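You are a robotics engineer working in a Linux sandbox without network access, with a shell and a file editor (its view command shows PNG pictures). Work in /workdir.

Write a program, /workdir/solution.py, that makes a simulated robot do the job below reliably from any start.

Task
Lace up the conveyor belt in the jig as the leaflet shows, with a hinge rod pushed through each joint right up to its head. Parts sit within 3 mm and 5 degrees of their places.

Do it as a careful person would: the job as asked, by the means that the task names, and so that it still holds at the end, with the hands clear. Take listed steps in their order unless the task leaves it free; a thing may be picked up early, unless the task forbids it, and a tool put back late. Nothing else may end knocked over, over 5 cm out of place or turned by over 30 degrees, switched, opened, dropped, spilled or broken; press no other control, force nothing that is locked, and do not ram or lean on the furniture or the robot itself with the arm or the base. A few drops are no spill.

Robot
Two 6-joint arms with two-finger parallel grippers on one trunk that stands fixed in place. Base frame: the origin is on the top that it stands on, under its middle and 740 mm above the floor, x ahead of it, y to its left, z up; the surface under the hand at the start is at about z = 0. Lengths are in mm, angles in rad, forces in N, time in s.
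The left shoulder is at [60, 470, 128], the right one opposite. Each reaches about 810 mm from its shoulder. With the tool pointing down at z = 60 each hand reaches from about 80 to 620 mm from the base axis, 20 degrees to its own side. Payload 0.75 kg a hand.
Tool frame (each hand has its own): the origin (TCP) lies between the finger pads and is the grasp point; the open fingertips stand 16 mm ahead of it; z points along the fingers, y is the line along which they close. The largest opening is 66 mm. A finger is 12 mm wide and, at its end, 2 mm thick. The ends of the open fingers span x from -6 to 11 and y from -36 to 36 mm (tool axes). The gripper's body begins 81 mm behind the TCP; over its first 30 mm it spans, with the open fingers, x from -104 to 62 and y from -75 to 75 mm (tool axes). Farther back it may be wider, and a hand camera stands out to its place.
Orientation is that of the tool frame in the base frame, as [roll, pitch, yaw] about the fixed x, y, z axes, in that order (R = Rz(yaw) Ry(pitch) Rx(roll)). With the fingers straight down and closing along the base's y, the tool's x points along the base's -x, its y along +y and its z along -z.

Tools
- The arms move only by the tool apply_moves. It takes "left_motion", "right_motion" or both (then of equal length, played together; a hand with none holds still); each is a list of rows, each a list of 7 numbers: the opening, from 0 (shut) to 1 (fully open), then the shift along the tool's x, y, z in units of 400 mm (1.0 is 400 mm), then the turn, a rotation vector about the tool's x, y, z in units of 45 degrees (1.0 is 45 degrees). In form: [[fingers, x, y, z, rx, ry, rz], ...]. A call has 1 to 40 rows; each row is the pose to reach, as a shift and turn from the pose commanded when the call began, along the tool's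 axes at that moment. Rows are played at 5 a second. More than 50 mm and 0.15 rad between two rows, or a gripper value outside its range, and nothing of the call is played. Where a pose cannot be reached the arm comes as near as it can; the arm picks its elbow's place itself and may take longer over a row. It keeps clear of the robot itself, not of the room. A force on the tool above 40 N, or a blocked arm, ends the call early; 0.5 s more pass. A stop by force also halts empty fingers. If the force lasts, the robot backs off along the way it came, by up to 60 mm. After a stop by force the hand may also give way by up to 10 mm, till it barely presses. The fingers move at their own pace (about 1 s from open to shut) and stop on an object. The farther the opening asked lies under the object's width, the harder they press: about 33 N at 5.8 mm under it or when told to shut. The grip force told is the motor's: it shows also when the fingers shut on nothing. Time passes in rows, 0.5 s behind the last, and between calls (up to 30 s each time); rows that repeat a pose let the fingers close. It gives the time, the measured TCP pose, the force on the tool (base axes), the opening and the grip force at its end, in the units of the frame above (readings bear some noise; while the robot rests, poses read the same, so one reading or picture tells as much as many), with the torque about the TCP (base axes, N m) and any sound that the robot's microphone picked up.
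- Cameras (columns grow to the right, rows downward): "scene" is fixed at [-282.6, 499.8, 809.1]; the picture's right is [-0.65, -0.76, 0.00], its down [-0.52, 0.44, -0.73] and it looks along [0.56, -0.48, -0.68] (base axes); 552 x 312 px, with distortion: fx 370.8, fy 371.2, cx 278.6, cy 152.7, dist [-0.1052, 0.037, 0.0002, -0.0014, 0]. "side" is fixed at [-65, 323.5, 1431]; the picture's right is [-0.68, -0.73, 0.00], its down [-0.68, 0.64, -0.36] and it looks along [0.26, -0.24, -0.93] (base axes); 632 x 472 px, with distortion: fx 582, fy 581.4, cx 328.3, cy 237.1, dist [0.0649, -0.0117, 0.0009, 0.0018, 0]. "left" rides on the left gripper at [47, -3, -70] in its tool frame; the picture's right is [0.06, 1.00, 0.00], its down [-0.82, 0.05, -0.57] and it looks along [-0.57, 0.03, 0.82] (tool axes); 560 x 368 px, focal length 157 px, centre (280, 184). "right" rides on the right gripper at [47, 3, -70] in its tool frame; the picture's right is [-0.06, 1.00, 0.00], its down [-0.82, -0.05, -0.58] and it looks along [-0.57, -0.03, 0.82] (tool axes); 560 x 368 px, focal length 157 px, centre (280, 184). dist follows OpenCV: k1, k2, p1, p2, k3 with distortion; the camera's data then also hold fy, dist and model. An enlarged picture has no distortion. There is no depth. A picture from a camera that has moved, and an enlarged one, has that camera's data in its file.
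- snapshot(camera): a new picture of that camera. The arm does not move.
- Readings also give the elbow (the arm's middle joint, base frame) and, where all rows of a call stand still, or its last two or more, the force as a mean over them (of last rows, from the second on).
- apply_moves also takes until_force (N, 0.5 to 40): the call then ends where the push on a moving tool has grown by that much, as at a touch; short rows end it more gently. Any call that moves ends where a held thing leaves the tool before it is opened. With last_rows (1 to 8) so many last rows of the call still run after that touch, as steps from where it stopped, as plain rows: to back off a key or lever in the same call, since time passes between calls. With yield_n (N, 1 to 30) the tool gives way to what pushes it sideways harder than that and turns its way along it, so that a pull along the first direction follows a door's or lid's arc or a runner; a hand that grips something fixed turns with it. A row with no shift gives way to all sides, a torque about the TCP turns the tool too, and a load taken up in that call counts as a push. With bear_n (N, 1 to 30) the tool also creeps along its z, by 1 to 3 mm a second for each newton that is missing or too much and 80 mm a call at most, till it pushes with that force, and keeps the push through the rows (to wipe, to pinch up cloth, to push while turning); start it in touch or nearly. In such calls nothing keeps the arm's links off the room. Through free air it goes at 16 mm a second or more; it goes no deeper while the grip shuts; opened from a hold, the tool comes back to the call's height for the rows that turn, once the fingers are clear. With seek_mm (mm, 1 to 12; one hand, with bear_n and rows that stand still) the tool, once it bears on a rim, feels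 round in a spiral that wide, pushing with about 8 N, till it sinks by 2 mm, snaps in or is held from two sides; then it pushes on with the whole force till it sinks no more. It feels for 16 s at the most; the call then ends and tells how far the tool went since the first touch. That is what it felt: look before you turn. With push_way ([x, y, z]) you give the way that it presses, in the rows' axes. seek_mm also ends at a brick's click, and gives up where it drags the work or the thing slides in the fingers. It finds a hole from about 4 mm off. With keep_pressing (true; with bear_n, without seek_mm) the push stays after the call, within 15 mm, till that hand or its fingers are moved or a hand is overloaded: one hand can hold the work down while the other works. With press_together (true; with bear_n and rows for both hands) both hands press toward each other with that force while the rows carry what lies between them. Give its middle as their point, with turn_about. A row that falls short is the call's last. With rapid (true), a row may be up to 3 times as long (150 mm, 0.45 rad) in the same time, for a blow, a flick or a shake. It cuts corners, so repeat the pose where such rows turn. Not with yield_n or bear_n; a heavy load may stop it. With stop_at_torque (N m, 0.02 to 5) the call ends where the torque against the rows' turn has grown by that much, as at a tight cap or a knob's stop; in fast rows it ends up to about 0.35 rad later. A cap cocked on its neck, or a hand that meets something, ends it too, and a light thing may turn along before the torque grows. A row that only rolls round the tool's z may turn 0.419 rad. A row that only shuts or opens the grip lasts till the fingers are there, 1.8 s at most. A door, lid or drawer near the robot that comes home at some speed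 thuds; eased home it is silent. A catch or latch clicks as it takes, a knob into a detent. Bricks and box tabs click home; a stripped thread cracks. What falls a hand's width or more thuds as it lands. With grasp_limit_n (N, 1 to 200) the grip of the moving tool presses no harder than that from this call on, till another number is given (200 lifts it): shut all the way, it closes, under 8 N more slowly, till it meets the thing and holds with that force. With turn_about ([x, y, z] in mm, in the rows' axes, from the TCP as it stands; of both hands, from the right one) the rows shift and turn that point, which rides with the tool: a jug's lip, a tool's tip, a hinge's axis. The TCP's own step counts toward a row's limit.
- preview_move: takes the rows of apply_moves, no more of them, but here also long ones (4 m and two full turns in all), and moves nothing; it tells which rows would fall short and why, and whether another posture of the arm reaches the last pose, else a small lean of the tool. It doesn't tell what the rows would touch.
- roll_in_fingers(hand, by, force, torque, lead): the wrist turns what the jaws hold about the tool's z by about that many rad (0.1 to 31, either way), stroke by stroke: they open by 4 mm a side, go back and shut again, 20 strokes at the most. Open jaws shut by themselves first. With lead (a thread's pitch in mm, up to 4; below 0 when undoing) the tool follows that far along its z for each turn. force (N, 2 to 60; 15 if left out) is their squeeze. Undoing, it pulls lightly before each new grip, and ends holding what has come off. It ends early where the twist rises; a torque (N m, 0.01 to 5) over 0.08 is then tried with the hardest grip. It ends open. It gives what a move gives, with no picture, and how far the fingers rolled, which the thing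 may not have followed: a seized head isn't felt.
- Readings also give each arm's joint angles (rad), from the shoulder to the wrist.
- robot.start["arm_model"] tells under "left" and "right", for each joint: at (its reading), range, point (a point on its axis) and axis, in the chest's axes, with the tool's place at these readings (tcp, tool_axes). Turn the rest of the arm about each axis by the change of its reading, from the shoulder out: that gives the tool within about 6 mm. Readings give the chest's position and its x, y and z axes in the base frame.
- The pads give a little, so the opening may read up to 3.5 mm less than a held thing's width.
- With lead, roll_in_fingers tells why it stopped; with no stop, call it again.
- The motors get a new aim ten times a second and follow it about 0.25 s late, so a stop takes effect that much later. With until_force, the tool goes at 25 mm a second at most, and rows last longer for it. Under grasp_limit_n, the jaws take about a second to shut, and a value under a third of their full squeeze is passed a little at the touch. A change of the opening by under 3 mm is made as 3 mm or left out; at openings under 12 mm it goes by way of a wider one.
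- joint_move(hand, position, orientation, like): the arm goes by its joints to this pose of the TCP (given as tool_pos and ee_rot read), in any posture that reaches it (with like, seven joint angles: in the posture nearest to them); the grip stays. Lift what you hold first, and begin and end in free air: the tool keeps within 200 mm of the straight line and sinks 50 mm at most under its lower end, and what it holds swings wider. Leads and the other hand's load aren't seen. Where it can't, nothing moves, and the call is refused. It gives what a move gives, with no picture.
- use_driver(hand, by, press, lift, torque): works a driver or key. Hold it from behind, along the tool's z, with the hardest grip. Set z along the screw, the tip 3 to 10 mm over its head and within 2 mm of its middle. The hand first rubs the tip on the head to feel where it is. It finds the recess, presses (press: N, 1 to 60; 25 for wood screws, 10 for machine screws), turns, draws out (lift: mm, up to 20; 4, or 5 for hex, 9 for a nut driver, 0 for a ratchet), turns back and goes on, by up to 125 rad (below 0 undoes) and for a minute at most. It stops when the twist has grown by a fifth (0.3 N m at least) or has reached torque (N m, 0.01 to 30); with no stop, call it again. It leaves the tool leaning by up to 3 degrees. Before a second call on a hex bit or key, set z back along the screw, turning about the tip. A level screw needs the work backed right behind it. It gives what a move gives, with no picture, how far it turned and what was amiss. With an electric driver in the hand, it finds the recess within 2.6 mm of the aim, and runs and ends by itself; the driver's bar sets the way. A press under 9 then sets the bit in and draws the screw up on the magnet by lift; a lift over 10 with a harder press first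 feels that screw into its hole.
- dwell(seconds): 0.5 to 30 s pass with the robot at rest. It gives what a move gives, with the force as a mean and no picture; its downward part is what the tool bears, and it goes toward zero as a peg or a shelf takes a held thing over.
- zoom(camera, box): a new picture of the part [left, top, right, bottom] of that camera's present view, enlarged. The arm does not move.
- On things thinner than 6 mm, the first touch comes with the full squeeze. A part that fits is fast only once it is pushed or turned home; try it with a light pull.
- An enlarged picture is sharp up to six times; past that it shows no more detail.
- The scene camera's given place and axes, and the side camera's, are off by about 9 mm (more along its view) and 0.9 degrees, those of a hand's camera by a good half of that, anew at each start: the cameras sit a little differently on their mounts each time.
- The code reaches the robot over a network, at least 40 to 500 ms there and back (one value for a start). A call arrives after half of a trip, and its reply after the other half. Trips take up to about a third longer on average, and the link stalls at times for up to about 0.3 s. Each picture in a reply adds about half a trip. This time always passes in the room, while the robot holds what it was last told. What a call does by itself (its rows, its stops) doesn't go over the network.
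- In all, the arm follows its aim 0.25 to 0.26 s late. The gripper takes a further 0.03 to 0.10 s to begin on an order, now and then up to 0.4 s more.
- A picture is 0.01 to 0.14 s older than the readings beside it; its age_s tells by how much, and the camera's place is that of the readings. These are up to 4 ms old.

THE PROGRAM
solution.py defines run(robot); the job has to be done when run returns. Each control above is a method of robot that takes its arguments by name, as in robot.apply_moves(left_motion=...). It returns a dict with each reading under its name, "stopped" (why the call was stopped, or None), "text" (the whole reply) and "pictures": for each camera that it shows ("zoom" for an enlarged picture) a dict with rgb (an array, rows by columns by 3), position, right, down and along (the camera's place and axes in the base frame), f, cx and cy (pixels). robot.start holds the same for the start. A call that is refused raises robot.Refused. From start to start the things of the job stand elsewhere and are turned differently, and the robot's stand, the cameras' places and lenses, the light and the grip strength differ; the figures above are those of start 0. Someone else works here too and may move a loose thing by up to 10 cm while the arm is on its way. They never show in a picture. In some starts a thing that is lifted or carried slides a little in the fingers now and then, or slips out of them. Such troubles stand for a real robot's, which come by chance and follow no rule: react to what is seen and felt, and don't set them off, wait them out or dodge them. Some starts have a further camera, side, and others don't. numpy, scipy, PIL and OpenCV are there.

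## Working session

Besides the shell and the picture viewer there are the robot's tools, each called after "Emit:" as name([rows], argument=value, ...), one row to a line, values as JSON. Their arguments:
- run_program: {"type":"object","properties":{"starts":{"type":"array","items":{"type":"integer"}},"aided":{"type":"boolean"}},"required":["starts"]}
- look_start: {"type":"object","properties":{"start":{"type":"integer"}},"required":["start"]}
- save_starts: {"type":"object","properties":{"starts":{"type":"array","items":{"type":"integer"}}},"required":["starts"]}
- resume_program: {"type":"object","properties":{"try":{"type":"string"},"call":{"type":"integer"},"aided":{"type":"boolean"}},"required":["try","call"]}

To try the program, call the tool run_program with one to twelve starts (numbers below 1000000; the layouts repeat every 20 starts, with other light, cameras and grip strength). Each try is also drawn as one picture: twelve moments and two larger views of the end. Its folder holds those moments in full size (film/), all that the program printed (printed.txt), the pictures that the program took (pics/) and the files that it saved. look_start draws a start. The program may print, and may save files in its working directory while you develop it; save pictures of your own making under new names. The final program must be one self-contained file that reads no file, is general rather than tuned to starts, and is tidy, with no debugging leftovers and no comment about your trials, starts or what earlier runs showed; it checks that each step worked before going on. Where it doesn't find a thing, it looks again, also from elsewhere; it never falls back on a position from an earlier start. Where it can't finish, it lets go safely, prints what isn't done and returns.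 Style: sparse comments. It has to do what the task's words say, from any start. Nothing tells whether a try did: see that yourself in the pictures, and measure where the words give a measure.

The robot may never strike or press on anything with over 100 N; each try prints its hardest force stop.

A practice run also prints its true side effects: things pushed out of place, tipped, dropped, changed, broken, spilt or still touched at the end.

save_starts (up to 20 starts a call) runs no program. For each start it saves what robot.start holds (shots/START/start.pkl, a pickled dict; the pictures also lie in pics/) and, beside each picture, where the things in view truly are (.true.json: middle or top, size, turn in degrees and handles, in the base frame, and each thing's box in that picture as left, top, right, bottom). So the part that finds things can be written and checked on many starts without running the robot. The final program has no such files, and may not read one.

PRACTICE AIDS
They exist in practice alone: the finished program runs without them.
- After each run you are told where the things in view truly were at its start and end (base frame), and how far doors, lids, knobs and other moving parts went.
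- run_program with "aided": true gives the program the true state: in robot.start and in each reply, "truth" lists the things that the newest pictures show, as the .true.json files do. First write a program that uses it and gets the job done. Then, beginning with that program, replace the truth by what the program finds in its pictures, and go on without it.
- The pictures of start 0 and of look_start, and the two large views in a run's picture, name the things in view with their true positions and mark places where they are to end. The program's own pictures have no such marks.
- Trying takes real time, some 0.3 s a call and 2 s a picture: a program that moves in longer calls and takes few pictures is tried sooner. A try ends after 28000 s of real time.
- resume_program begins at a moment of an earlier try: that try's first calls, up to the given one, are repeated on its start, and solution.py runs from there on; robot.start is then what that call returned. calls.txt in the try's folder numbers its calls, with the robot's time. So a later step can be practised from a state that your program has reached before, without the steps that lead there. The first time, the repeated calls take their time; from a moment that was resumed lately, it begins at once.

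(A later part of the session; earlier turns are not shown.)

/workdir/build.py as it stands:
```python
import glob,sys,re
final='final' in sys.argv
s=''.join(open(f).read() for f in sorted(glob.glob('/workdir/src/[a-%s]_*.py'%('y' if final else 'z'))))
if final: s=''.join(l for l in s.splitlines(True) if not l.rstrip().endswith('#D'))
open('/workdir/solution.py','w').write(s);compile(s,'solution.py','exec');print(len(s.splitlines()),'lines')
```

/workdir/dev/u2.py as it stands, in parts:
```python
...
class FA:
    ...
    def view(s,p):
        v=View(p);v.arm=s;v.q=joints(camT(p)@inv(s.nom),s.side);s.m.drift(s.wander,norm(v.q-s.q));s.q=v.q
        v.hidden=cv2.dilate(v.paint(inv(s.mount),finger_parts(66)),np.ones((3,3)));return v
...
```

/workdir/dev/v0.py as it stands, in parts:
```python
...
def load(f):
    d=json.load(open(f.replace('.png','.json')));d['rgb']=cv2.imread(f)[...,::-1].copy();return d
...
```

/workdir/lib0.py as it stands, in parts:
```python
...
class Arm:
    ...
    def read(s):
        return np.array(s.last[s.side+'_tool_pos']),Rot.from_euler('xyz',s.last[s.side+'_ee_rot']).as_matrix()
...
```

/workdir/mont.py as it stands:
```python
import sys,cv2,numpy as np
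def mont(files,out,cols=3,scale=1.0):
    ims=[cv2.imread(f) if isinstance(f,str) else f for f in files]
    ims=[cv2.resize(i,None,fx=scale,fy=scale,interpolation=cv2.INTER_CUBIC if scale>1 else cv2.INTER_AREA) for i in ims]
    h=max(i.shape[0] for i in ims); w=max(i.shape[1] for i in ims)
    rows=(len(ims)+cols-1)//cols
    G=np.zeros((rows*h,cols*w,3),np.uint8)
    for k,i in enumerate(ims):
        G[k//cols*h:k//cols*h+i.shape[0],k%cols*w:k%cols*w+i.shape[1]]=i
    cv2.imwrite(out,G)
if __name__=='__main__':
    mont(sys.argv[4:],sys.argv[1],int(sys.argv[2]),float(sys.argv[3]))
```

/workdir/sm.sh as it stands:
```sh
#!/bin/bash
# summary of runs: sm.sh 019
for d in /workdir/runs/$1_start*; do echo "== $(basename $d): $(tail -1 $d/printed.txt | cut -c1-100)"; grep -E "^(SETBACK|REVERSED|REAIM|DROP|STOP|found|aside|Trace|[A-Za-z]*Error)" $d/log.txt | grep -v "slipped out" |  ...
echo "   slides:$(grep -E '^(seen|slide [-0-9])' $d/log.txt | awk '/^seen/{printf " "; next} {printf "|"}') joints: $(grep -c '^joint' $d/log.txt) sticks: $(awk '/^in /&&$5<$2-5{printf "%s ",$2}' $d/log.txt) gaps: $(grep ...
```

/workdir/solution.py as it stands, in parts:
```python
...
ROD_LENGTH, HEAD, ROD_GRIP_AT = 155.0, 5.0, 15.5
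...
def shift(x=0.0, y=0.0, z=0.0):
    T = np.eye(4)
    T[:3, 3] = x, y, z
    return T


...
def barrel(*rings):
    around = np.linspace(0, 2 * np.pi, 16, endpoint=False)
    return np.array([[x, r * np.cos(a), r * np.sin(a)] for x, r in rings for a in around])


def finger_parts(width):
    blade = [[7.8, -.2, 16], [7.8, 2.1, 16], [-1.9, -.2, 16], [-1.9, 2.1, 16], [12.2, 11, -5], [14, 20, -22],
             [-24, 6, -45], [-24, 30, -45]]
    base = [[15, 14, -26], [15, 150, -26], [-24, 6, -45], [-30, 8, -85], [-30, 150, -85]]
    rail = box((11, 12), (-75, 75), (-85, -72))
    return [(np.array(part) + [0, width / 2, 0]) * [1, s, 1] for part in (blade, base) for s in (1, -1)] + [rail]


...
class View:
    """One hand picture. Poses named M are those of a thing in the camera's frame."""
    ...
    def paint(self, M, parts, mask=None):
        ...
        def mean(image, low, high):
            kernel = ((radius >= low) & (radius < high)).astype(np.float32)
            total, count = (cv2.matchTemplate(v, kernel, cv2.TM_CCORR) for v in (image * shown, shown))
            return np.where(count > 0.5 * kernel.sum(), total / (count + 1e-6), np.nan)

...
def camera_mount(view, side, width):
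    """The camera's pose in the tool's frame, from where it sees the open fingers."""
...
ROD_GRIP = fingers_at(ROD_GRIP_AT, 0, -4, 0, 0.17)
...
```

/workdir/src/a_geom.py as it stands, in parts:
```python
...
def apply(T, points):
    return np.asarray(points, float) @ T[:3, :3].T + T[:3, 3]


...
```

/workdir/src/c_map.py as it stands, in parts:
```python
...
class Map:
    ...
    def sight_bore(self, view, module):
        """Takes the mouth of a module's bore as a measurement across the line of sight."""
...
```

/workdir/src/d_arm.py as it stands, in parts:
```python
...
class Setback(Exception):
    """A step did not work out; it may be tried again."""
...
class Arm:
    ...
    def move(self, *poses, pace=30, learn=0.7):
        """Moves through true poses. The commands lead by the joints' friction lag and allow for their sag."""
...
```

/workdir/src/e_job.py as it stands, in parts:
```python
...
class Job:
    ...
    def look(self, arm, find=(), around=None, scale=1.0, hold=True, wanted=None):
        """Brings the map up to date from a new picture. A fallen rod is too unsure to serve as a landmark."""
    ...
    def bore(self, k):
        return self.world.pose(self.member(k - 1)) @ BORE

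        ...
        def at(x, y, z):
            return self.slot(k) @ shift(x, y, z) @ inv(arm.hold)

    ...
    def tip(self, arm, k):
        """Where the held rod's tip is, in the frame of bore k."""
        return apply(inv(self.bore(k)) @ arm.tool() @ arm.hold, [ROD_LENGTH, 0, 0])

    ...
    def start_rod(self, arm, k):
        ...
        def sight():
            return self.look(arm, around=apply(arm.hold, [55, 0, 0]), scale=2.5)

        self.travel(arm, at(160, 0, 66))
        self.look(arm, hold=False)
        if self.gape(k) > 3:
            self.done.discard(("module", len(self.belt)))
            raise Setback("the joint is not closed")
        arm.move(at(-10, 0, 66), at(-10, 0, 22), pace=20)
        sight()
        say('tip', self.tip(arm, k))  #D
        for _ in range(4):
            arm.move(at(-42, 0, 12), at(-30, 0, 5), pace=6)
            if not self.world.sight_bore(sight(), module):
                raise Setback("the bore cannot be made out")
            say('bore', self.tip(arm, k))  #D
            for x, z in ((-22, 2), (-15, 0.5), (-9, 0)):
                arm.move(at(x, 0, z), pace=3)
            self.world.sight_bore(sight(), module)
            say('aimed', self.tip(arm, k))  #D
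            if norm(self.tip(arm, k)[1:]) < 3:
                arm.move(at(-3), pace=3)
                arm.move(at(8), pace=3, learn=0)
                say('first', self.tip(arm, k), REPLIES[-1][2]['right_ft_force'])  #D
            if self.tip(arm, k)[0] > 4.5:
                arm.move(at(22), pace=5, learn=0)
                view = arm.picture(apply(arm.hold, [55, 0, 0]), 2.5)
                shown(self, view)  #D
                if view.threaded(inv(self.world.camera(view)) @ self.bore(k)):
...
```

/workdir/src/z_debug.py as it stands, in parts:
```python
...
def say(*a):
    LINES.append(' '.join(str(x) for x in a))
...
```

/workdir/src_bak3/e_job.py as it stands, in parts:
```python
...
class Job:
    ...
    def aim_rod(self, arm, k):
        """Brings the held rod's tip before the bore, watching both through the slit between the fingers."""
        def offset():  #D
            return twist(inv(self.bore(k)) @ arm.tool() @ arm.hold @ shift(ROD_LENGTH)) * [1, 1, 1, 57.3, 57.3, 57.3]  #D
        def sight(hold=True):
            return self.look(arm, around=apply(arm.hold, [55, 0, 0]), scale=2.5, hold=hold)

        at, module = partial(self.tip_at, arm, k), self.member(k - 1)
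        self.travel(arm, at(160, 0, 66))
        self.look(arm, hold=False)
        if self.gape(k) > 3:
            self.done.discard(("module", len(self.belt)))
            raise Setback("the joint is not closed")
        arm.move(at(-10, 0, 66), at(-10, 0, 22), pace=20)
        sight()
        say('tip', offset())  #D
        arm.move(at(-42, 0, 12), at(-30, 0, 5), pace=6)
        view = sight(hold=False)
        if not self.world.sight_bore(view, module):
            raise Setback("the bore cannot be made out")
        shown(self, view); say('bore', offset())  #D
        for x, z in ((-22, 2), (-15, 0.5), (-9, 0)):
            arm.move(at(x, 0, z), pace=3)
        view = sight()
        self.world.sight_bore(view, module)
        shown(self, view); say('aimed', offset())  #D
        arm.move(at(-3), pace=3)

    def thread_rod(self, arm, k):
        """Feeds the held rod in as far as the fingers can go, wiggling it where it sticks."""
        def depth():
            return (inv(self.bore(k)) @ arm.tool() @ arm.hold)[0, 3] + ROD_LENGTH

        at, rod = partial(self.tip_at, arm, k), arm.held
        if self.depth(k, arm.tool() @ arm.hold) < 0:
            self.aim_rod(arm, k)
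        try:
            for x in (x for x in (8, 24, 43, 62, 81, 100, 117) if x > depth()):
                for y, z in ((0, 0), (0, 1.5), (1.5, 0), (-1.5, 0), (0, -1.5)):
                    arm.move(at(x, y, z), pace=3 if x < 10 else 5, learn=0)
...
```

Emit:
run_program(starts=[1109,1133,1026,1047,1137,1027,1108,1119,1018,1131,1142,1103])

```text
start 1109: the program ran to its end; ended at 651 s after 378 calls; force stops 0; side effects: none; picture: runs/058_start1109/film.png
truly, at the start (base frame, mm): flight module middle [272.0, 400.0, 26.0], turned 144.0 degrees; hinge rod middle [153.0, -338.0, 25.0], turned 26.0 degrees; flat belt module middle [99.0, 128.0, 8.0], turned -158.0 degrees; hinge rod middle [185.0, -322.0, 25.0], turned -154.0 degrees; flat belt module middle [237.0, 179.0, 8.0], turned -94.0 degrees; hinge rod middle [217.0, -306.0, 25.0], turned -154.0 degrees; flight module middle [548.0, 154.0, 26.0], turned 55.0 degrees; hinge rod middle [248.0, -290.0, 25.0], turned -154.0 degrees; flat belt module middle [370.0, 174.0, 8.0], turned -107.0 degrees; hinge rod middle [279.0, -275.0, 25.0], turned -154.0 degrees; rod rack middle [216.0, -307.0, 13.0], turned -64.0 degrees; leaflet middle [571.0, -173.0, 133.0], turned -96.0 degrees
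truly, at the end (base frame, mm): flight module middle [367.0, -44.0, 54.0], turned -90.0 degrees; hinge rod middle [235.0, -47.0, 35.0], turned -1.0 degrees; flat belt module middle [330.0, -44.0, 36.0], turned -90.0 degrees; hinge rod middle [273.0, -48.0, 35.0], turned 179.0 degrees; flat belt module middle [292.0, -44.0, 36.0], turned -90.0 degrees; hinge rod middle [311.0, -48.0, 35.0], turned -180.0 degrees; flight module middle [254.0, -44.0, 54.0], turned 89.0 degrees; hinge rod middle [349.0, -48.0, 35.0], turned 180.0 degrees; flat belt module middle [216.0, -44.0, 36.0], turned -91.0 degrees; hinge rod middle [386.0, -48.0, 36.0], turned 180.0 degrees; rod rack middle [210.0, -309.0, 13.0], turned -65.0 degrees; leaflet middle [571.0, -173.0, 133.0], turned -96.0 degrees; family tray lid middle [305.0, 745.0, 14.0], turned 0.0 degrees
The belt is laced.

start 1133: the program ran to its end; ended at 572 s after 354 calls; force stops 0; side effects: none; picture: runs/058_start1133/film.png
truly, at the start (base frame, mm): flight module middle [527.0, 392.0, 26.0], turned -81.0 degrees; hinge rod middle [198.0, -225.0, 25.0], turned -14.0 degrees; flat belt module middle [86.0, 219.0, 8.0], turned 151.0 degrees; hinge rod middle [233.0, -234.0, 25.0], turned 166.0 degrees; flat belt module middle [271.0, 241.0, 8.0], turned -88.0 degrees; hinge rod middle [267.0, -243.0, 25.0], turned 166.0 degrees; flight module middle [300.0, 418.0, 26.0], turned 73.0 degrees; hinge rod middle [301.0, -252.0, 25.0], turned 166.0 degrees; flat belt module middle [394.0, 190.0, 8.0], turned 92.0 degrees; hinge rod middle [335.0, -260.0, 25.0], turned 166.0 degrees; rod rack middle [267.0, -243.0, 13.0], turned -104.0 degrees
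truly, at the end (base frame, mm): flight module middle [305.0, 6.0, 54.0], turned -90.0 degrees; hinge rod middle [286.0, 3.0, 35.0], turned 0.0 degrees; flat belt module middle [343.0, 6.0, 36.0], turned 90.0 degrees; hinge rod middle [324.0, 3.0, 35.0], turned -180.0 degrees; flat belt module middle [380.0, 6.0, 36.0], turned -90.0 degrees; hinge rod middle [361.0, 2.0, 35.0], turned -180.0 degrees; flight module middle [418.0, 6.0, 54.0], turned -90.0 degrees; hinge rod middle [399.0, 3.0, 35.0], turned 180.0 degrees; flat belt module middle [267.0, 6.0, 36.0], turned 90.0 degrees; hinge rod middle [436.0, 2.0, 36.0], turned -180.0 degrees; rod rack middle [265.0, -243.0, 13.0], turned -104.0 degrees
The belt is laced.

start 1026: the program ran to its end; ended at 628 s after 361 calls; force stops 0; side effects: none; picture: runs/058_start1026/film.png
truly, at the start (base frame, mm): flight module middle [432.0, 466.0, 26.0], turned 121.0 degrees; hinge rod middle [281.0, -268.0, 25.0], turned 20.0 degrees; flat belt module middle [240.0, 263.0, 8.0], turned -89.0 degrees; hinge rod middle [315.0, -255.0, 25.0], turned -160.0 degrees; flat belt module middle [93.0, 167.0, 8.0], turned -95.0 degrees; hinge rod middle [348.0, -243.0, 25.0], turned -160.0 degrees; flight module middle [351.0, 224.0, 26.0], turned 107.0 degrees; hinge rod middle [381.0, -231.0, 25.0], turned -160.0 degrees; flat belt module middle [360.0, -76.0, 8.0], turned 173.0 degrees; hinge rod middle [414.0, -219.0, 25.0], turned -160.0 degrees; rod rack middle [347.0, -244.0, 13.0], turned -70.0 degrees; probe chart middle [634.0, -805.0, 133.0], turned -90.0 degrees
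truly, at the end (base frame, mm): flight module middle [417.0, 56.0, 54.0], turned 89.0 degrees; hinge rod middle [285.0, 53.0, 35.0], turned -1.0 degrees; flat belt module middle [342.0, 56.0, 36.0], turned -91.0 degrees; hinge rod middle [323.0, 53.0, 35.0], turned 179.0 degrees; flat belt module middle [379.0, 56.0, 36.0], turned -91.0 degrees; hinge rod middle [360.0, 53.0, 35.0], turned 179.0 degrees; flight module middle [304.0, 56.0, 54.0], turned 89.0 degrees; hinge rod middle [398.0, 53.0, 35.0], turned 179.0 degrees; flat belt module middle [267.0, 56.0, 36.0], turned 89.0 degrees; hinge rod middle [436.0, 52.0, 36.0], turned 180.0 degrees; rod rack middle [342.0, -246.0, 13.0], turned -71.0 degrees
The belt is laced.

start 1047: the program ran to its end; ended at 799 s after 380 calls; force stops 0; side effects: none; picture: runs/058_start1047/film.png
truly, at the start (base frame, mm): flight module middle [241.0, 410.0, 26.0], turned 130.0 degrees; hinge rod middle [197.0, -331.0, 25.0], turned -14.0 degrees; flat belt module middle [125.0, 100.0, 8.0], turned 29.0 degrees; hinge rod middle [232.0, -340.0, 25.0], turned 166.0 degrees; flat belt module middle [303.0, 224.0, 8.0], turned -73.0 degrees; hinge rod middle [266.0, -348.0, 25.0], turned 166.0 degrees; flight module middle [550.0, 275.0, 26.0], turned -115.0 degrees; hinge rod middle [300.0, -357.0, 25.0], turned 166.0 degrees; flat belt module middle [398.0, 175.0, 8.0], turned 90.0 degrees; hinge rod middle [334.0, -365.0, 25.0], turned 166.0 degrees; rod rack middle [265.0, -349.0, 13.0], turned -104.0 degrees; probe chart middle [634.0, -855.0, 133.0], turned -90.0 degrees
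truly, at the end (base frame, mm): flight module middle [417.0, 6.0, 54.0], turned -90.0 degrees; hinge rod middle [286.0, 3.0, 35.0], turned 0.0 degrees; flat belt module middle [342.0, 6.0, 36.0], turned 90.0 degrees; hinge rod middle [324.0, 3.0, 35.0], turned -180.0 degrees; flat belt module middle [380.0, 6.0, 36.0], turned -90.0 degrees; hinge rod middle [361.0, 3.0, 35.0], turned -180.0 degrees; flight module middle [305.0, 6.0, 54.0], turned -90.0 degrees; hinge rod middle [399.0, 3.0, 35.0], turned 180.0 degrees; flat belt module middle [267.0, 6.0, 36.0], turned 90.0 degrees; hinge rod middle [436.0, 2.0, 36.0], turned 180.0 degrees; rod rack middle [263.0, -349.0, 13.0], turned -105.0 degrees
Setback: the part is no longer where it was
The belt is laced.

start 1137: the program ran to its end; ended at 958 s after 508 calls; force stops 0; side effects: none; picture: runs/058_start1137/film.png
truly, at the start (base frame, mm): flight module middle [208.0, 374.0, 26.0], turned -161.0 degrees; hinge rod middle [308.0, -260.0, 25.0], turned 8.0 degrees; flat belt module middle [98.0, 131.0, 8.0], turned 159.0 degrees; hinge rod middle [344.0, -255.0, 25.0], turned -172.0 degrees; flat belt module middle [288.0, 228.0, 8.0], turned -62.0 degrees; hinge rod middle [379.0, -250.0, 25.0], turned -172.0 degrees; flight module middle [614.0, 245.0, 26.0], turned -2.0 degrees; hinge rod middle [413.0, -245.0, 25.0], turned -172.0 degrees; flat belt module middle [398.0, 160.0, 8.0], turned -89.0 degrees; hinge rod middle [448.0, -240.0, 25.0], turned -172.0 degrees; rod rack middle [378.0, -251.0, 13.0], turned -82.0 degrees; family tray lid middle [355.0, 795.0, 14.0], turned 0.0 degrees
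truly, at the end (base frame, mm): flight module middle [417.0, 6.0, 54.0], turned 89.0 degrees; hinge rod middle [302.0, -258.0, 25.0], turned 9.0 degrees; flat belt module middle [378.0, 6.0, 36.0], turned -91.0 degrees; hinge rod middle [359.0, 4.0, 35.0], turned 179.0 degrees; flat belt module middle [340.0, 6.0, 36.0], turned -91.0 degrees; hinge rod middle [390.0, -242.0, 25.0], turned 6.0 degrees; flight module middle [303.0, 6.0, 54.0], turned 88.0 degrees; hinge rod middle [397.0, 3.0, 35.0], turned 179.0 degrees; flat belt module middle [265.0, 6.0, 36.0], turned -92.0 degrees; hinge rod middle [436.0, 2.0, 36.0], turned 180.0 degrees; rod rack middle [372.0, -250.0, 13.0], turned -82.0 degrees
Setback: the bore cannot be made out
Setback: the bore cannot be made out
Setback: the bore cannot be made out
Setback: the bore cannot be made out
Setback: the bore cannot be made out
Setback: the bore cannot be made out
Setback: the bore cannot be made out
Setback: the bore cannot be made out
Setback: the bore cannot be made out
Setback: the bore cannot be made out
Setback: the bore cannot be made out
Setback: the bore cannot be made out
Setback: the bore cannot be made out
Setback: the bore cannot be made out
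Setback: the bore cannot be made out
Setback: the bore cannot be made out
Setback: the bore cannot be made out
Setback: the bore cannot be made out
Setback: the bore cannot be made out
Not done: module 5, rod 4, rod 5, the last check

start 1027: the program ran to its end; ended at 855 s after 402 calls; force stops 0; side effects: none; picture: runs/058_start1027/film.png
truly, at the start (base frame, mm): flight module middle [241.0, 410.0, 26.0], turned 130.0 degrees; hinge rod middle [197.0, -331.0, 25.0], turned -14.0 degrees; flat belt module middle [125.0, 100.0, 8.0], turned 29.0 degrees; hinge rod middle [232.0, -340.0, 25.0], turned 166.0 degrees; flat belt module middle [303.0, 224.0, 8.0], turned -73.0 degrees; hinge rod middle [266.0, -348.0, 25.0], turned 166.0 degrees; flight module middle [550.0, 275.0, 26.0], turned -115.0 degrees; hinge rod middle [300.0, -357.0, 25.0], turned 166.0 degrees; flat belt module middle [398.0, 175.0, 8.0], turned 90.0 degrees; hinge rod middle [334.0, -365.0, 25.0], turned 166.0 degrees; rod rack middle [265.0, -349.0, 13.0], turned -104.0 degrees
truly, at the end (base frame, mm): flight module middle [417.0, 5.0, 54.0], turned -91.0 degrees; hinge rod middle [285.0, 3.0, 35.0], turned -2.0 degrees; flat belt module middle [341.0, 6.0, 36.0], turned 89.0 degrees; hinge rod middle [322.0, 3.0, 35.0], turned 179.0 degrees; flat belt module middle [379.0, 6.0, 36.0], turned -91.0 degrees; hinge rod middle [360.0, 3.0, 35.0], turned 179.0 degrees; flight module middle [303.0, 6.0, 54.0], turned -91.0 degrees; hinge rod middle [397.0, 2.0, 35.0], turned 179.0 degrees; flat belt module middle [266.0, 6.0, 36.0], turned 89.0 degrees; hinge rod middle [436.0, 2.0, 36.0], turned 180.0 degrees; rod rack middle [261.0, -348.0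, 13.0], turned -104.0 degrees
Setback: the right arm was stopped
The belt is laced.

start 1108: the program ran to its end; ended at 629 s after 371 calls; force stops 0; side effects: none; picture: runs/058_start1108/film.png
truly, at the start (base frame, mm): flight module middle [91.0, 248.0, 26.0], turned 4.0 degrees; hinge rod middle [213.0, -327.0, 25.0], turned 15.0 degrees; flat belt module middle [103.0, 88.0, 8.0], turned -104.0 degrees; hinge rod middle [248.0, -318.0, 25.0], turned -165.0 degrees; flat belt module middle [315.0, 148.0, 8.0], turned 91.0 degrees; hinge rod middle [282.0, -309.0, 25.0], turned -165.0 degrees; flight module middle [449.0, 216.0, 26.0], turned 130.0 degrees; hinge rod middle [316.0, -300.0, 25.0], turned -165.0 degrees; flat belt module middle [310.0, 356.0, 8.0], turned -103.0 degrees; hinge rod middle [350.0, -291.0, 25.0], turned -165.0 degrees; rod rack middle [282.0, -310.0, 13.0], turned -75.0 degrees; family tray lid middle [305.0, 745.0, 14.0], turned 0.0 degrees; leaflet middle [571.0, -104.0, 133.0], turned -95.0 degrees
truly, at the end (base frame, mm): flight module middle [367.0, -44.0, 54.0], turned -91.0 degrees; hinge rod middle [235.0, -47.0, 35.0], turned -1.0 degrees; flat belt module middle [216.0, -45.0, 36.0], turned 89.0 degrees; hinge rod middle [272.0, -47.0, 35.0], turned 179.0 degrees; flat belt module middle [329.0, -45.0, 36.0], turned 89.0 degrees; hinge rod middle [310.0, -48.0, 35.0], turned 179.0 degrees; flight module middle [254.0, -44.0, 54.0], turned 89.0 degrees; hinge rod middle [347.0, -47.0, 35.0], turned 179.0 degrees; flat belt module middle [291.0, -44.0, 36.0], turned 89.0 degrees; hinge rod middle [386.0, -48.0, 36.0], turned 180.0 degrees; rod rack middle [275.0, -312.0, 13.0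], turned -77.0 degrees; family tray lid middle [305.0, 745.0, 14.0], turned 0.0 degrees; leaflet middle [571.0, -104.0, 133.0], turned -95.0 degrees
The belt is laced.

start 1119: the program ran to its end; ended at 639 s after 374 calls; force stops 0; side effects: none; picture: runs/058_start1119/film.png
truly, at the start (base frame, mm): flight module middle [224.0, 328.0, 26.0], turned 163.0 degrees; hinge rod middle [288.0, -353.0, 25.0], turned 38.0 degrees; flat belt module middle [126.0, 110.0, 8.0], turned 36.0 degrees; hinge rod middle [317.0, -330.0, 25.0], turned -142.0 degrees; flat belt module middle [263.0, 174.0, 8.0], turned -89.0 degrees; hinge rod middle [344.0, -309.0, 25.0], turned -142.0 degrees; flight module middle [557.0, 218.0, 26.0], turned 7.0 degrees; hinge rod middle [372.0, -287.0, 25.0], turned -142.0 degrees; flat belt module middle [379.0, 143.0, 8.0], turned -107.0 degrees; hinge rod middle [400.0, -266.0, 25.0], turned -142.0 degrees; rod rack middle [344.0, -310.0, 13.0], turned -52.0 degrees; family tray lid middle [305.0, 745.0, 14.0], turned 0.0 degrees
truly, at the end (base frame, mm): flight module middle [367.0, -44.0, 54.0], turned -90.0 degrees; hinge rod middle [274.0, -47.0, 35.0], turned 0.0 degrees; flat belt module middle [330.0, -44.0, 36.0], turned 90.0 degrees; hinge rod middle [311.0, -47.0, 35.0], turned 180.0 degrees; flat belt module middle [293.0, -44.0, 36.0], turned -90.0 degrees; hinge rod middle [349.0, -47.0, 35.0], turned -180.0 degrees; flight module middle [255.0, -44.0, 54.0], turned 90.0 degrees; hinge rod middle [386.0, -48.0, 36.0], turned 180.0 degrees; flat belt module middle [217.0, -44.0, 36.0], turned -90.0 degrees; hinge rod middle [236.0, -47.0, 35.0], turned 180.0 degrees; rod rack middle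 [342.0, -311.0, 13.0], turned -52.0 degrees; family tray lid middle [305.0, 745.0, 14.0], turned 0.0 degrees
Setback: the joint is not closed
The belt is laced.

start 1018: the program ran to its end; ended at 687 s after 366 calls; force stops 0; side effects: none; picture: runs/058_start1018/film.png
truly, at the start (base frame, mm): flight module middle [243.0, 332.0, 26.0], turned 154.0 degrees; hinge rod middle [187.0, -353.0, 25.0], turned 14.0 degrees; flat belt module middle [139.0, 96.0, 8.0], turned -135.0 degrees; hinge rod middle [222.0, -344.0, 25.0], turned -166.0 degrees; flat belt module middle [276.0, 156.0, 8.0], turned -90.0 degrees; hinge rod middle [256.0, -335.0, 25.0], turned -166.0 degrees; flight module middle [455.0, 302.0, 26.0], turned 15.0 degrees; hinge rod middle [290.0, -327.0, 25.0], turned -166.0 degrees; flat belt module middle [367.0, 157.0, 8.0], turned 73.0 degrees; hinge rod middle [324.0, -319.0, 25.0], turned -166.0 degrees; rod rack middle [255.0, -336.0, 13.0], turned -76.0 degrees; family tray lid middle [305.0, 745.0, 14.0], turned 0.0 degrees
truly, at the end (base frame, mm): flight module middle [367.0, -44.0, 54.0], turned -91.0 degrees; hinge rod middle [235.0, -47.0, 35.0], turned -1.0 degrees; flat belt module middle [329.0, -44.0, 36.0], turned -91.0 degrees; hinge rod middle [273.0, -47.0, 35.0], turned 179.0 degrees; flat belt module middle [292.0, -44.0, 36.0], turned -91.0 degrees; hinge rod middle [310.0, -47.0, 35.0], turned 179.0 degrees; flight module middle [254.0, -44.0, 54.0], turned 89.0 degrees; hinge rod middle [348.0, -47.0, 35.0], turned 179.0 degrees; flat belt module middle [216.0, -45.0, 36.0], turned 89.0 degrees; hinge rod middle [386.0, -48.0, 36.0], turned 180.0 degrees; rod rack middle [255.0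, -336.0, 13.0], turned -76.0 degrees; family tray lid middle [305.0, 745.0, 14.0], turned 0.0 degrees
The belt is laced.

start 1131: the program ran to its end; ended at 668 s after 394 calls; force stops 0; side effects: none; picture: runs/058_start1131/film.png
truly, at the start (base frame, mm): flight module middle [237.0, 354.0, 26.0], turned 158.0 degrees; hinge rod middle [169.0, -266.0, 25.0], turned -9.0 degrees; flat belt module middle [72.0, 180.0, 8.0], turned 179.0 degrees; hinge rod middle [205.0, -271.0, 25.0], turned 171.0 degrees; flat belt module middle [195.0, 193.0, 8.0], turned -93.0 degrees; hinge rod middle [240.0, -277.0, 25.0], turned 171.0 degrees; flight module middle [450.0, 230.0, 26.0], turned -47.0 degrees; hinge rod middle [275.0, -282.0, 25.0], turned 171.0 degrees; flat belt module middle [318.0, 165.0, 8.0], turned -86.0 degrees; hinge rod middle [309.0, -288.0, 25.0], turned 171.0 degrees; rod rack middle [239.0, -277.0, 13.0], turned -99.0 degrees; leaflet middle [519.0, -102.0, 133.0], turned -93.0 degrees; family tray lid middle [255.0, 745.0, 14.0], turned 0.0 degrees
truly, at the end (base frame, mm): flight module middle [318.0, -44.0, 54.0], turned -90.0 degrees; hinge rod middle [186.0, -47.0, 35.0], turned 0.0 degrees; flat belt module middle [167.0, -44.0, 36.0], turned 90.0 degrees; hinge rod middle [223.0, -47.0, 35.0], turned 179.0 degrees; flat belt module middle [280.0, -44.0, 36.0], turned 90.0 degrees; hinge rod middle [260.0, -47.0, 35.0], turned 180.0 degrees; flight module middle [205.0, -44.0, 54.0], turned 90.0 degrees; hinge rod middle [298.0, -47.0, 35.0], turned 180.0 degrees; flat belt module middle [242.0, -44.0, 36.0], turned -90.0 degrees; hinge rod middle [337.0, -48.0, 36.0], turned -180.0 degrees;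 rod rack middle [238.0, -277.0, 13.0], turned -99.0 degrees; leaflet middle [519.0, -102.0, 133.0], turned -93.0 degrees; family tray lid middle [255.0, 745.0, 14.0], turned 0.0 degrees
The belt is laced.

start 1142: the program ran to its end; ended at 593 s after 356 calls; force stops 0; side effects: none; picture: runs/058_start1142/film.png
truly, at the start (base frame, mm): flight module middle [332.0, 437.0, 26.0], turned 32.0 degrees; hinge rod middle [264.0, -263.0, 25.0], turned -11.0 degrees; flat belt module middle [108.0, 170.0, 8.0], turned 134.0 degrees; hinge rod middle [299.0, -270.0, 25.0], turned 169.0 degrees; flat belt module middle [273.0, 232.0, 8.0], turned -76.0 degrees; hinge rod middle [334.0, -277.0, 25.0], turned 169.0 degrees; flight module middle [500.0, 220.0, 26.0], turned -92.0 degrees; hinge rod middle [368.0, -284.0, 25.0], turned 169.0 degrees; flat belt module middle [393.0, 234.0, 8.0], turned -65.0 degrees; hinge rod middle [402.0, -290.0, 25.0], turned 169.0 degrees; rod rack middle [333.0, -277.0, 13.0], turned -101.0 degrees
truly, at the end (base frame, mm): flight module middle [418.0, 6.0, 54.0], turned 90.0 degrees; hinge rod middle [285.0, 3.0, 35.0], turned 0.0 degrees; flat belt module middle [380.0, 6.0, 36.0], turned -90.0 degrees; hinge rod middle [323.0, 3.0, 35.0], turned -180.0 degrees; flat belt module middle [342.0, 6.0, 36.0], turned -90.0 degrees; hinge rod middle [361.0, 3.0, 35.0], turned -180.0 degrees; flight module middle [304.0, 6.0, 54.0], turned -90.0 degrees; hinge rod middle [399.0, 3.0, 35.0], turned -180.0 degrees; flat belt module middle [266.0, 6.0, 36.0], turned -91.0 degrees; hinge rod middle [436.0, 2.0, 36.0], turned -180.0 degrees; rod rack middle [326.0, -278.0, 13.0], turned -102.0 degrees
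The belt is laced.

start 1103: the program ran to its end; ended at 750 s after 375 calls; force stops 0; side effects: none; picture: runs/058_start1103/film.png
truly, at the start (base frame, mm): flight module middle [350.0, 436.0, 26.0], turned -27.0 degrees; hinge rod middle [219.0, -227.0, 25.0], turned 11.0 degrees; flat belt module middle [176.0, -65.0, 8.0], turned 179.0 degrees; hinge rod middle [255.0, -219.0, 25.0], turned -169.0 degrees; flat belt module middle [319.0, 283.0, 8.0], turned -68.0 degrees; hinge rod middle [289.0, -213.0, 25.0], turned -169.0 degrees; flight module middle [508.0, 324.0, 26.0], turned -173.0 degrees; hinge rod middle [324.0, -206.0, 25.0], turned -169.0 degrees; flat belt module middle [41.0, 224.0, 8.0], turned -173.0 degrees; hinge rod middle [358.0, -199.0, 25.0], turned -169.0 degrees; rod rack middle [289.0, -213.0, 13.0], turned -79.0 degrees; probe chart middle [534.0, -805.0, 133.0], turned -90.0 degrees
truly, at the end (base frame, mm): flight module middle [318.0, 56.0, 54.0], turned 90.0 degrees; hinge rod middle [224.0, 53.0, 35.0], turned 0.0 degrees; flat belt module middle [167.0, 56.0, 36.0], turned 90.0 degrees; hinge rod middle [261.0, 53.0, 35.0], turned -180.0 degrees; flat belt module middle [243.0, 56.0, 36.0], turned -90.0 degrees; hinge rod middle [299.0, 53.0, 35.0], turned -180.0 degrees; flight module middle [205.0, 56.0, 54.0], turned -90.0 degrees; hinge rod middle [336.0, 52.0, 36.0], turned -180.0 degrees; flat belt module middle [280.0, 56.0, 36.0], turned 90.0 degrees; hinge rod middle [186.0, 53.0, 35.0], turned 180.0 degrees; rod rack middle [288.0, -214.0, 13.0], turned -78.0 degrees
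Setback: the part is no longer where it was
The belt is laced.
```

```bash
cd /workdir; ./sm.sh 058 4 | cut -c1-170; grep -B6 -A3 "^STOP" runs/058_start1027/log.txt | cut -c1-330; grep -E "^(mouth|SETBACK|bore|aimed)|^  \[" runs/058_start1137/log.txt | grep -A1 -E "^  \[.*r$" | grep -v "^--" | awk '/^  \[/{printf "\n%s ",$1;next}{printf "%s",$0}' | grep mouth | head -30 | tr '\n' ';'
```

```text
== 058_start1018: The belt is laced.
   slides: | | | | | joints: 13 sticks:  gaps: L 0.0 L 0.2 L 0.0 L 0.1 L 0.3 -0.0 0.0 -0.2 0.1 0.1  stretch -0.1
== 058_start1026: The belt is laced.
   slides: | | | | | joints: 13 sticks:  gaps: L -0.4 L -0.5 L -0.1 L -0.2 L -0.2 -0.2 -0.0 -0.1 0.0 -0.0  stretch -1.4
== 058_start1027: The belt is laced.
      1 REAIM
      1 STOP 341 None time_s: 722.7
      1 SETBACK advance (10,) the right arm was stopped 
   slides: | | | | | joints: 14 sticks: 100  gaps: L 0.2 L 0.2 L 10.1 1.8 0.1 L -0.1 L 0.0 0.4 -0.1 0.0 0.0 0.1  stretch -2.1
== 058_start1047: The belt is laced.
      1 found rod[ 177. -409.   23.    0.   -1.   75.] rod[-39. -41.  25.  -0.   0. -91.]
      1 SETBACK advance (10,) the part is no longer where it was 
   slides: | | | | | joints: 13 sticks:  gaps: L -0.0 L -0.1 L -0.0 L 0.3 L 0.2 0.1 0.0 0.5 0.2 0.5  stretch -0.2
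== 058_start1103: The belt is laced.
      1 found flight[553. 410.  -3.   0.  -0.  93.]
      1 SETBACK advance (6,) the part is no longer where it was 
   slides: | | | | | joints: 13 sticks:  gaps: L 0.1 L 0.1 L 0.1 L 0.1 L -0.2 0.0 0.1 0.1 0.0 -0.5  stretch 1.0
== 058_start1108: The belt is laced.
   slides: | | | | | joints: 13 sticks:  gaps: L -0.1 L 0.1 L 0.2 L 0.3 L 0.2 -0.1 0.2 0.5 0.2 0.2  stretch -0.2
== 058_start1109: The belt is laced.
   slides: | | | | | joints: 15 sticks:  gaps: L -0.1 L -0.2 L 0.1 L 0.3 L 0.2 -0.1 0.3 0.3 0.5 0.2  stretch 0.6
== 058_start1119: The belt is laced.
      1 SETBACK advance (10,) the joint is not closed 
   slides: | | | | | joints: 16 sticks:  gaps: L 0.1 L 0.1 L 0.4 L 0.1 L 0.2 0.2 0.0 0.7 0.4 0.3  stretch 2.6
== 058_start1131: The belt is laced.
   slides: | | | | | joints: 13 sticks:  gaps: L 1.3 1.4 0.7 L 0.7 L 0.7 L 0.7 L 0.5 1.3 1.0 0.7 2.0 0.7 0.6 0.4  stretch 1.3
== 058_start1133: The belt is laced.
   slides: | | | | | joints: 13 sticks:  gaps: L 0.1 L -0.0 L -0.1 L 0.2 L 0.2 -0.1 -0.1 -0.0 0.4 -0.1  stretch 1.4
== 058_start1137: Not done: module 5, rod 4, rod 5, the last check
      2 SETBACK advance (4,) the bore cannot be made out 
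      3 SETBACK advance (8,) the bore cannot be made out 
     14 SETBACK advance (9,) the bore cannot be made out 
   slides: | | | | | joints: 41 sticks:  gaps: L 0.0 L 0.2 L 0.2  
== 058_start1142: The belt is laced.
   slides: | | | | | joints: 13 sticks:  gaps: L 0.0 L -0.2 L 0.5 L 0.2 L 0.2 0.1 -0.1 0.4 0.1 0.2  stretch 1.7
rod [ 175. -406.   25.    0.   -0.   76.] 0.36 cost 16
route [17.2]
  [94] call 338 r rod:0.98/94/s1.2 flat5:1.00/10/s0.2 flight4:1.00/13/s0.5 flight1:1.00/12/s0.5
way 0.98/94 0.87/85
  [95] call 340 r rod:0.96/99/s0.6 flat5:1.00/9/s0.3 flight4:1.00/16/s0.7 flight1:1.00/17/s0.9
way 0.97/99 0.81/82
STOP 341 None time_s: 722.7
left_tool_pos: [290.6, 406.6, 277.4]
left_ee_rot: [3.121, -0.218, 1.614]
left_ft_force: [0.5, -0.1, -0.3]
[24] mouth 0.67 -6.25 -6.0;[40] mouth 0.39 0.0 2.5;[43] mouth 0.23 -7.5 -4.75;[46] mouth 0.98 -0.25 -0.25;[47] mouth 0.60 -2.0 1.0;[48] mouth 0.62 -6.0 -6.5;[96] mouth 0.75 -6.75 -6.25;[104] mouth 0.29 -10.5 -5.5;[107] mouth 0.29 -10.5 -5.0;[110] mouth 0.30 -9.5 -4.75;[118] mouth 0.27 -10.5 -5.25;[121] mouth 0.28 -8.25 -5.25;[124] mouth 0.30 -9.75 -5.5;[132] mouth 0.28 -10.5 -5.0;[135] mouth 0.28 -10.5 -5.0;[138] mouth 0.24 -10.5 -5.5;[146] mouth 0.29 -10.5 -5.5;[149] mouth 0.34 1.25 1.75;[152] mouth 0.29 -10.5 -5.75;[160] mouth 0.26 -10.5 -5.75;[163] mouth 0.24 -10.5 -5.5;
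```

```bash
cd /workdir; export OPENBLAS_NUM_THREADS=1; d=runs/058_start1137; python mont.py /tmp/m.png 3 0.8 $d/v021.jpg $d/v022.jpg $d/v040.jpg $d/v046.jpg $d/v103.jpg $d/v104.jpg; grep -A24 "^STOP" runs/058_start1027/log.txt | cut -c1-200 | tail -14; grep -B12 -A3 -m1 "\[104\]" $d/log.txt | cut -c1-150; python - <<'E'
import pickle
R,L=pickle.load(open('/workdir/runs/058_start1027/rec.pkl','rb'))
print(R[341][2]['text'][-700:])
E
```

```text
rod [ 175. -406.   25.    0.   -0.   76.] 0.72 cost 38
route [16.9]
  [96] call 345 r rod:0.94/60/s1.0 flat5:1.00/10/s1.0 flight4:1.00/14/s0.4 flight1:1.00/15/s0.6
way 0.91/59 0.80/50
  [97] call 347 r rod:0.89/91/s1.5 flight4:1.00/17/s1.9
way 0.91/93 0.76/74
  [98] call 350 r rod:0.80/86/s0.8 flight4:1.00/19/s0.9
way 0.81/87 0.66/70
pick err [-0.6 -0.3  0.8] [ 175.6 -406.4   25.2    0.     0.1   75.7]
width 4.6
route [16.1]
  [99] call 354 r flat5:0.91/45/s0.5 flight4:0.95/17/s1.3 flat3:1.00/9/s0.6 end0:0.89/8/s0.9
joint 5 [ 0.6 -0.9 -0.6]
hold 0.99 n 74 [-0.2  0.   0.   0.  -0.4  0. ] w 4.6
way 1.00/84 0.80/73
  [101] call 325 r rod:1.00/88/s0.4 rod:0.61/16/s0.5 rod*:0.58/15/s0.4 flight1:0.95/16/s0.7 flight4:0.88/14/s1.7
way 1.00/88 0.83/70
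pick err [0.6 1.2 0.7] [ 385.8 -326.4   24.9   -0.     0.1   98.5]
width 4.7
route [26.3]
  [102] call 329 r flight4:1.00/14/s0.9 flat3:0.96/13/s0.3 flat5:0.94/48/s1.3 end0:1.00/9/s1.5
joint 4 [ 0.  -1.2  0.3]
hold 0.96 n 44 [ 0.  -0.   0.4 -0.  -0.2  0.1] w 4.7
  [103] call 331 r
tip [-8.8 -1.5 24.1]
hold 1.00 n 45 [-0.2  0.1  0.5 -0.   0.1 -0.1] w 4.7
  [104] call 333 r
mouth 0.29 -10.5 -5.5
SETBACK advance (9,) the bore cannot be made out 
route [51.]
e: 0.1
left_joint angles: [0.438, -0.344, 0.0, 1.775, -0.209, 1.789, -1.129]
left_elbow: [19.0, 489.2, 431.2]
right_tool_pos: [183.4, -391.3, 53.8]
right_ee_rot: [2.754, 0.131, -1.96]
right_ft_force: [0.9, -0.6, 3.1]
right_moment: [-0.08, 0.07, 0.01]
right_grip_width: 30.0
right_grasp_force: 0.0
right_joint angles: [0.148, -0.337, 0.0, 2.609, 0.328, 1.168, -1.236]
right_elbow: [18.0, -475.9, 431.0]
right hand out of reach, approached as far as the arm can: row 2 (row 2: the arm would meet the robot's body; short by 3.0 mm and 0.0 rad)
right joints allow a turn about the tool's z of: [1.222, 0.0]
chest position: [0.1, 0.0, 128.1]
chest axes: [[1.0, 0.0, 0.0], [0.0, 1.0, 0.0], [0.0, 0.0, 1.0]]
```

View /tmp/m.png

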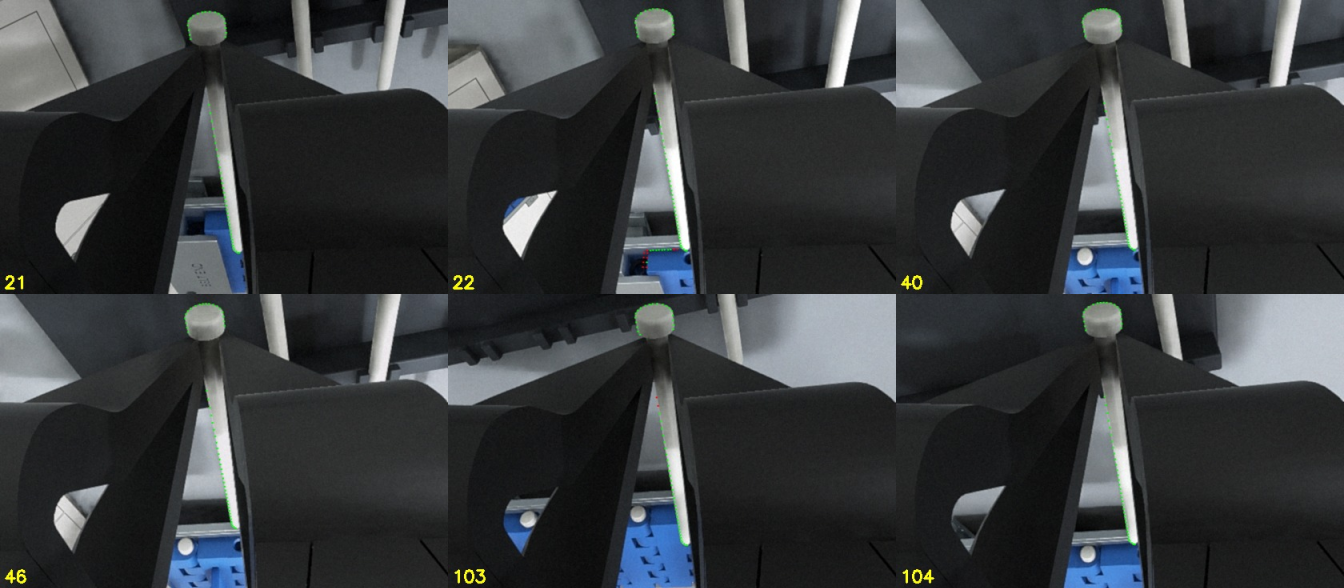

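```bash
cd /workdir; export OPENBLAS_NUM_THREADS=1; cat > dev/slit.py <<'E'
import pickle,sys,glob,numpy as np,cv2
from numpy.linalg import inv
g={}
exec(compile(open('/workdir/solution.py').read(),'sol','exec'),g)
globals().update({k:v for k,v in g.items() if not k.startswith('__')})
ims=[]
for d in ['runs/058_start1137','runs/058_start1047','runs/058_start1027','runs/044_start151','runs/058_start1103','runs/058_start1018']:
    R,L=pickle.load(open(d+'/rec.pkl','rb'))
    for name,kw,r in R[:6]:
        if name=='zoom' and kw['camera']=='right':
            p=r['pictures']['zoom']; m,sh=camera_mount(View(p,p['f']/156.6),'right',R[0][2]['right_grip_width'])
    zs=[r['pictures']['zoom'] for name,kw,r in R[7:] if name=='zoom']
    p=zs[1]; v=View(p,2.5); hold=inv(ROD_GRIP)
    fing=v.paint(inv(m),finger_parts(4.6))
    out=[]
    for y in range(-16,17,4):
        M=inv(m)@hold@inv(shift(-30-ROD_LENGTH,y,5))
        rim=v.paint(M,[barrel((0,9))])
        out.append(round(float(fing[rim>0].mean()),2))
    print(d[-9:],m[:3,3],out)
    im=p['rgb'][...,::-1].copy(); cs,_=cv2.findContours(fing,cv2.RETR_LIST,cv2.CHAIN_APPROX_NONE); cv2.drawContours(im,cs,-1,(0,0,255),1); ims.append(im[:,130:430])
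cv2.imwrite('/tmp/m.png',np.vstack([np.hstack(ims[:3]),np.hstack(ims[3:])]))
E
python dev/slit.py
```

```text
start1137 [ 44.2  10.5 -73.7] [1.0, 1.0, 0.96, 0.74, 0.48, 0.22, 0.02, 0.0, 0.0]
start1047 [ 51.   -6.9 -67.1] [0.0, 0.0, 0.0, 0.0, 0.09, 0.34, 0.6, 0.85, 1.0]
start1027 [ 32.4   3.3 -56.3] [0.46, 0.19, 0.01, 0.0, 0.0, 0.0, 0.0, 0.0, 0.0]
_start151 [ 49.3   8.4 -77.4] [1.0, 0.92, 0.68, 0.41, 0.15, 0.0, 0.0, 0.0, 0.0]
start1103 [ 55.5   0.8 -79.8] [0.27, 0.05, 0.0, 0.0, 0.0, 0.0, 0.0, 0.0, 0.09]
start1018 [ 47.    0.6 -72. ] [0.16, 0.0, 0.0, 0.0, 0.0, 0.0, 0.0, 0.0, 0.04]
```

View /tmp/m.png

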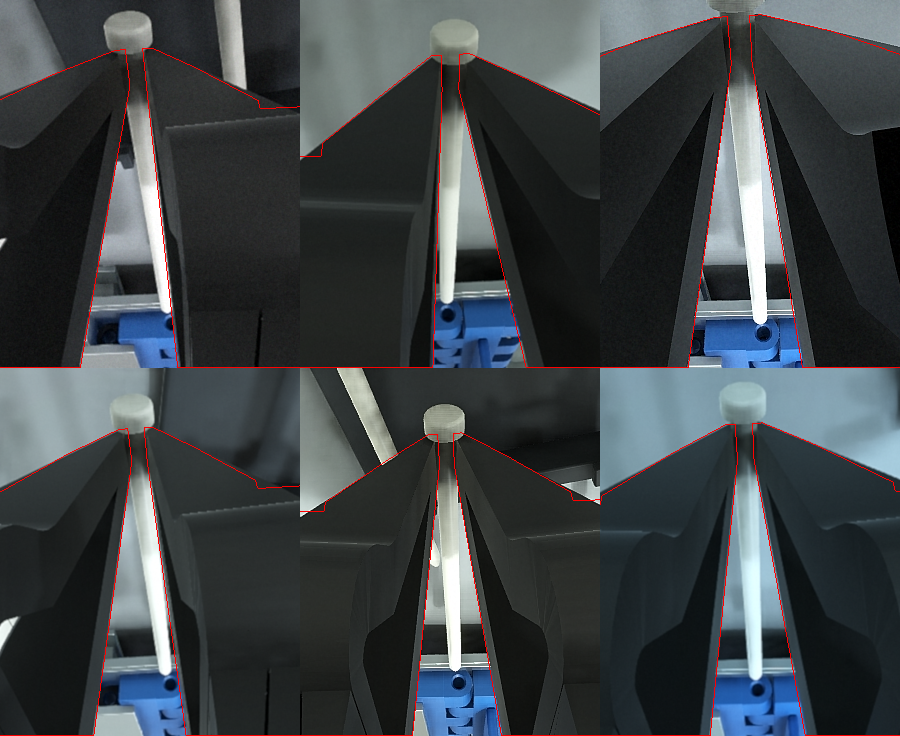

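```bash
cd /workdir; export OPENBLAS_NUM_THREADS=1; python - <<'E'
import glob,numpy as np
A=[];B=[]
for f in sorted(glob.glob('runs/04[47]_start*/log.txt')+glob.glob('runs/058_start*/log.txt')):
    L=open(f).read().split('\n'); mine=[]
    for a,b in zip(L,L[1:]):
        if a.startswith('mouth') and b.startswith('aimed'):
            v=[float(x) for x in a.split()[1:]]; A.append(v); mine.append(v)
        if a.startswith('mouth') and b.startswith('bore'): B.append([float(x) for x in a.split()[1:]])
    if '1137' in f or '1047' in f or '151' in f or '1027' in f: print(f[5:18],mine)
for X in (np.array(A),np.array(B)):
    ok=X[:,0]>.5; print(len(X),ok.mean(),X[ok].mean(0).round(2),X[ok].std(0).round(2),np.percentile(abs(X[ok,1:]),[90,99,100],axis=0).tolist())
E
grep -B12 -A8 REAIM runs/058_start1027/log.txt | grep -v "^hold\|^  \[" | cut -c1-100
```

```text
044_start151/ [[1.02, 0.5, -0.25], [0.94, 0.5, 0.25], [0.89, 0.0, 0.0], [0.95, 0.5, 0.0], [0.97, 0.25, -0.25]]
058_start1027 [[1.16, 0.0, 0.0], [1.13, 0.25, 0.5], [1.05, 0.0, 0.25], [1.11, 0.0, 0.0], [0.99, 0.25, 0.0], [1.19, 0.0, -0.25]]
058_start1047 [[1.12, 0.0, -0.25], [1.16, 0.25, -0.5], [0.97, -0.5, 0.0], [1.07, -0.5, -0.25], [1.01, -0.5, -0.5]]
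058_start1137 [[0.82, -1.25, -0.25], [0.6, -2.0, 1.0], [0.71, -2.0, 0.25]]
129 1.0 [ 1.06  0.01 -0.16] [0.1  0.41 0.35] [[0.5, 0.5500000000000007], [1.7899999999999991, 1.0], [2.0, 1.25]]
129 1.0 [1.06 0.32 0.45] [0.09 1.2  0.65] [[1.75, 1.25], [3.4299999999999997, 2.1799999999999997], [4.5, 2.25]]
joint 4 [ 0.5 -0.9 -0.1]
tip [-10.   -1.7  25.7]
mouth 1.05 1.75 0.0
bore [-30.   -2.4   3.1]
mouth 1.11 0.0 0.0
aimed [ 0.4  0.2 -3.8]
REAIM
mouth 0.93 0.5 -0.25
bore [-31.7  -0.8   5.6]
mouth 0.99 0.25 0.0
aimed [-9.4 -0.1 -1.3]
```

```bash
cd /workdir; export OPENBLAS_NUM_THREADS=1; python - <<'E'
def sub(f,a,b):
    s=open(f).read(); assert s.count(a)==1,(f,a,s.count(a)); open(f,'w').write(s.replace(a,b))
sub('src/e_job.py','''            return self.look(arm, around=apply(arm.hold, [55, 0, 0]), scale=2.5)

''','''            return self.look(arm, around=apply(arm.hold, [55, 0, 0]), scale=2.5)

        def hidden(*tip):
            """The share of the bore's surroundings that the fingers would hide."""
            around = view.paint(inv(at(*tip) @ arm.mount) @ self.bore(k), [barrel((0, 10))])
            return np.sum(around & view.paint(inv(arm.mount), finger_parts(arm.width))) / max(around.sum(), 1)

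''')
sub('src/e_job.py','''        sight()
        say('tip', self.tip(arm, k))  #D
        for _ in range(4):
            arm.move(at(-42, 0, 12), at(-30, 0, 5), pace=6)
            if not self.world.sight_bore(sight(), module):
                raise Setback("the bore cannot be made out")
            say('bore', self.tip(arm, k))  #D
            for x, z in ((-22, 2), (-15, 0.5), (-9, 0)):
                arm.move(at(x, 0, z), pace=3)
            self.world.sight_bore(sight(), module)
''','''        view = sight()
        asides = sorted(range(-24, 25, 4), key=lambda y: hidden(-30, y, 5) + 0.012 * abs(y))[:3]
        say('tip', self.tip(arm, k), asides, f'{hidden(-9, 0, 0):.2f}')  #D
        for _ in range(4):
            for y in asides:
                arm.move(at(-42, y, 12), at(-30, y, 5), pace=6)
                if self.world.sight_bore(sight(), module):
                    break
            else:
                raise Setback("the bore cannot be made out")
            say('bore', self.tip(arm, k))  #D
            for x, z in ((-22, 2), (-15, 0.5), (-9, 0)):
                arm.move(at(x, 0, z), pace=3)
            if hidden(-9, 0, 0) < 0.35:
                self.world.sight_bore(sight(), module)
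''')
E
python build.py
```

```text
1673 lines
```

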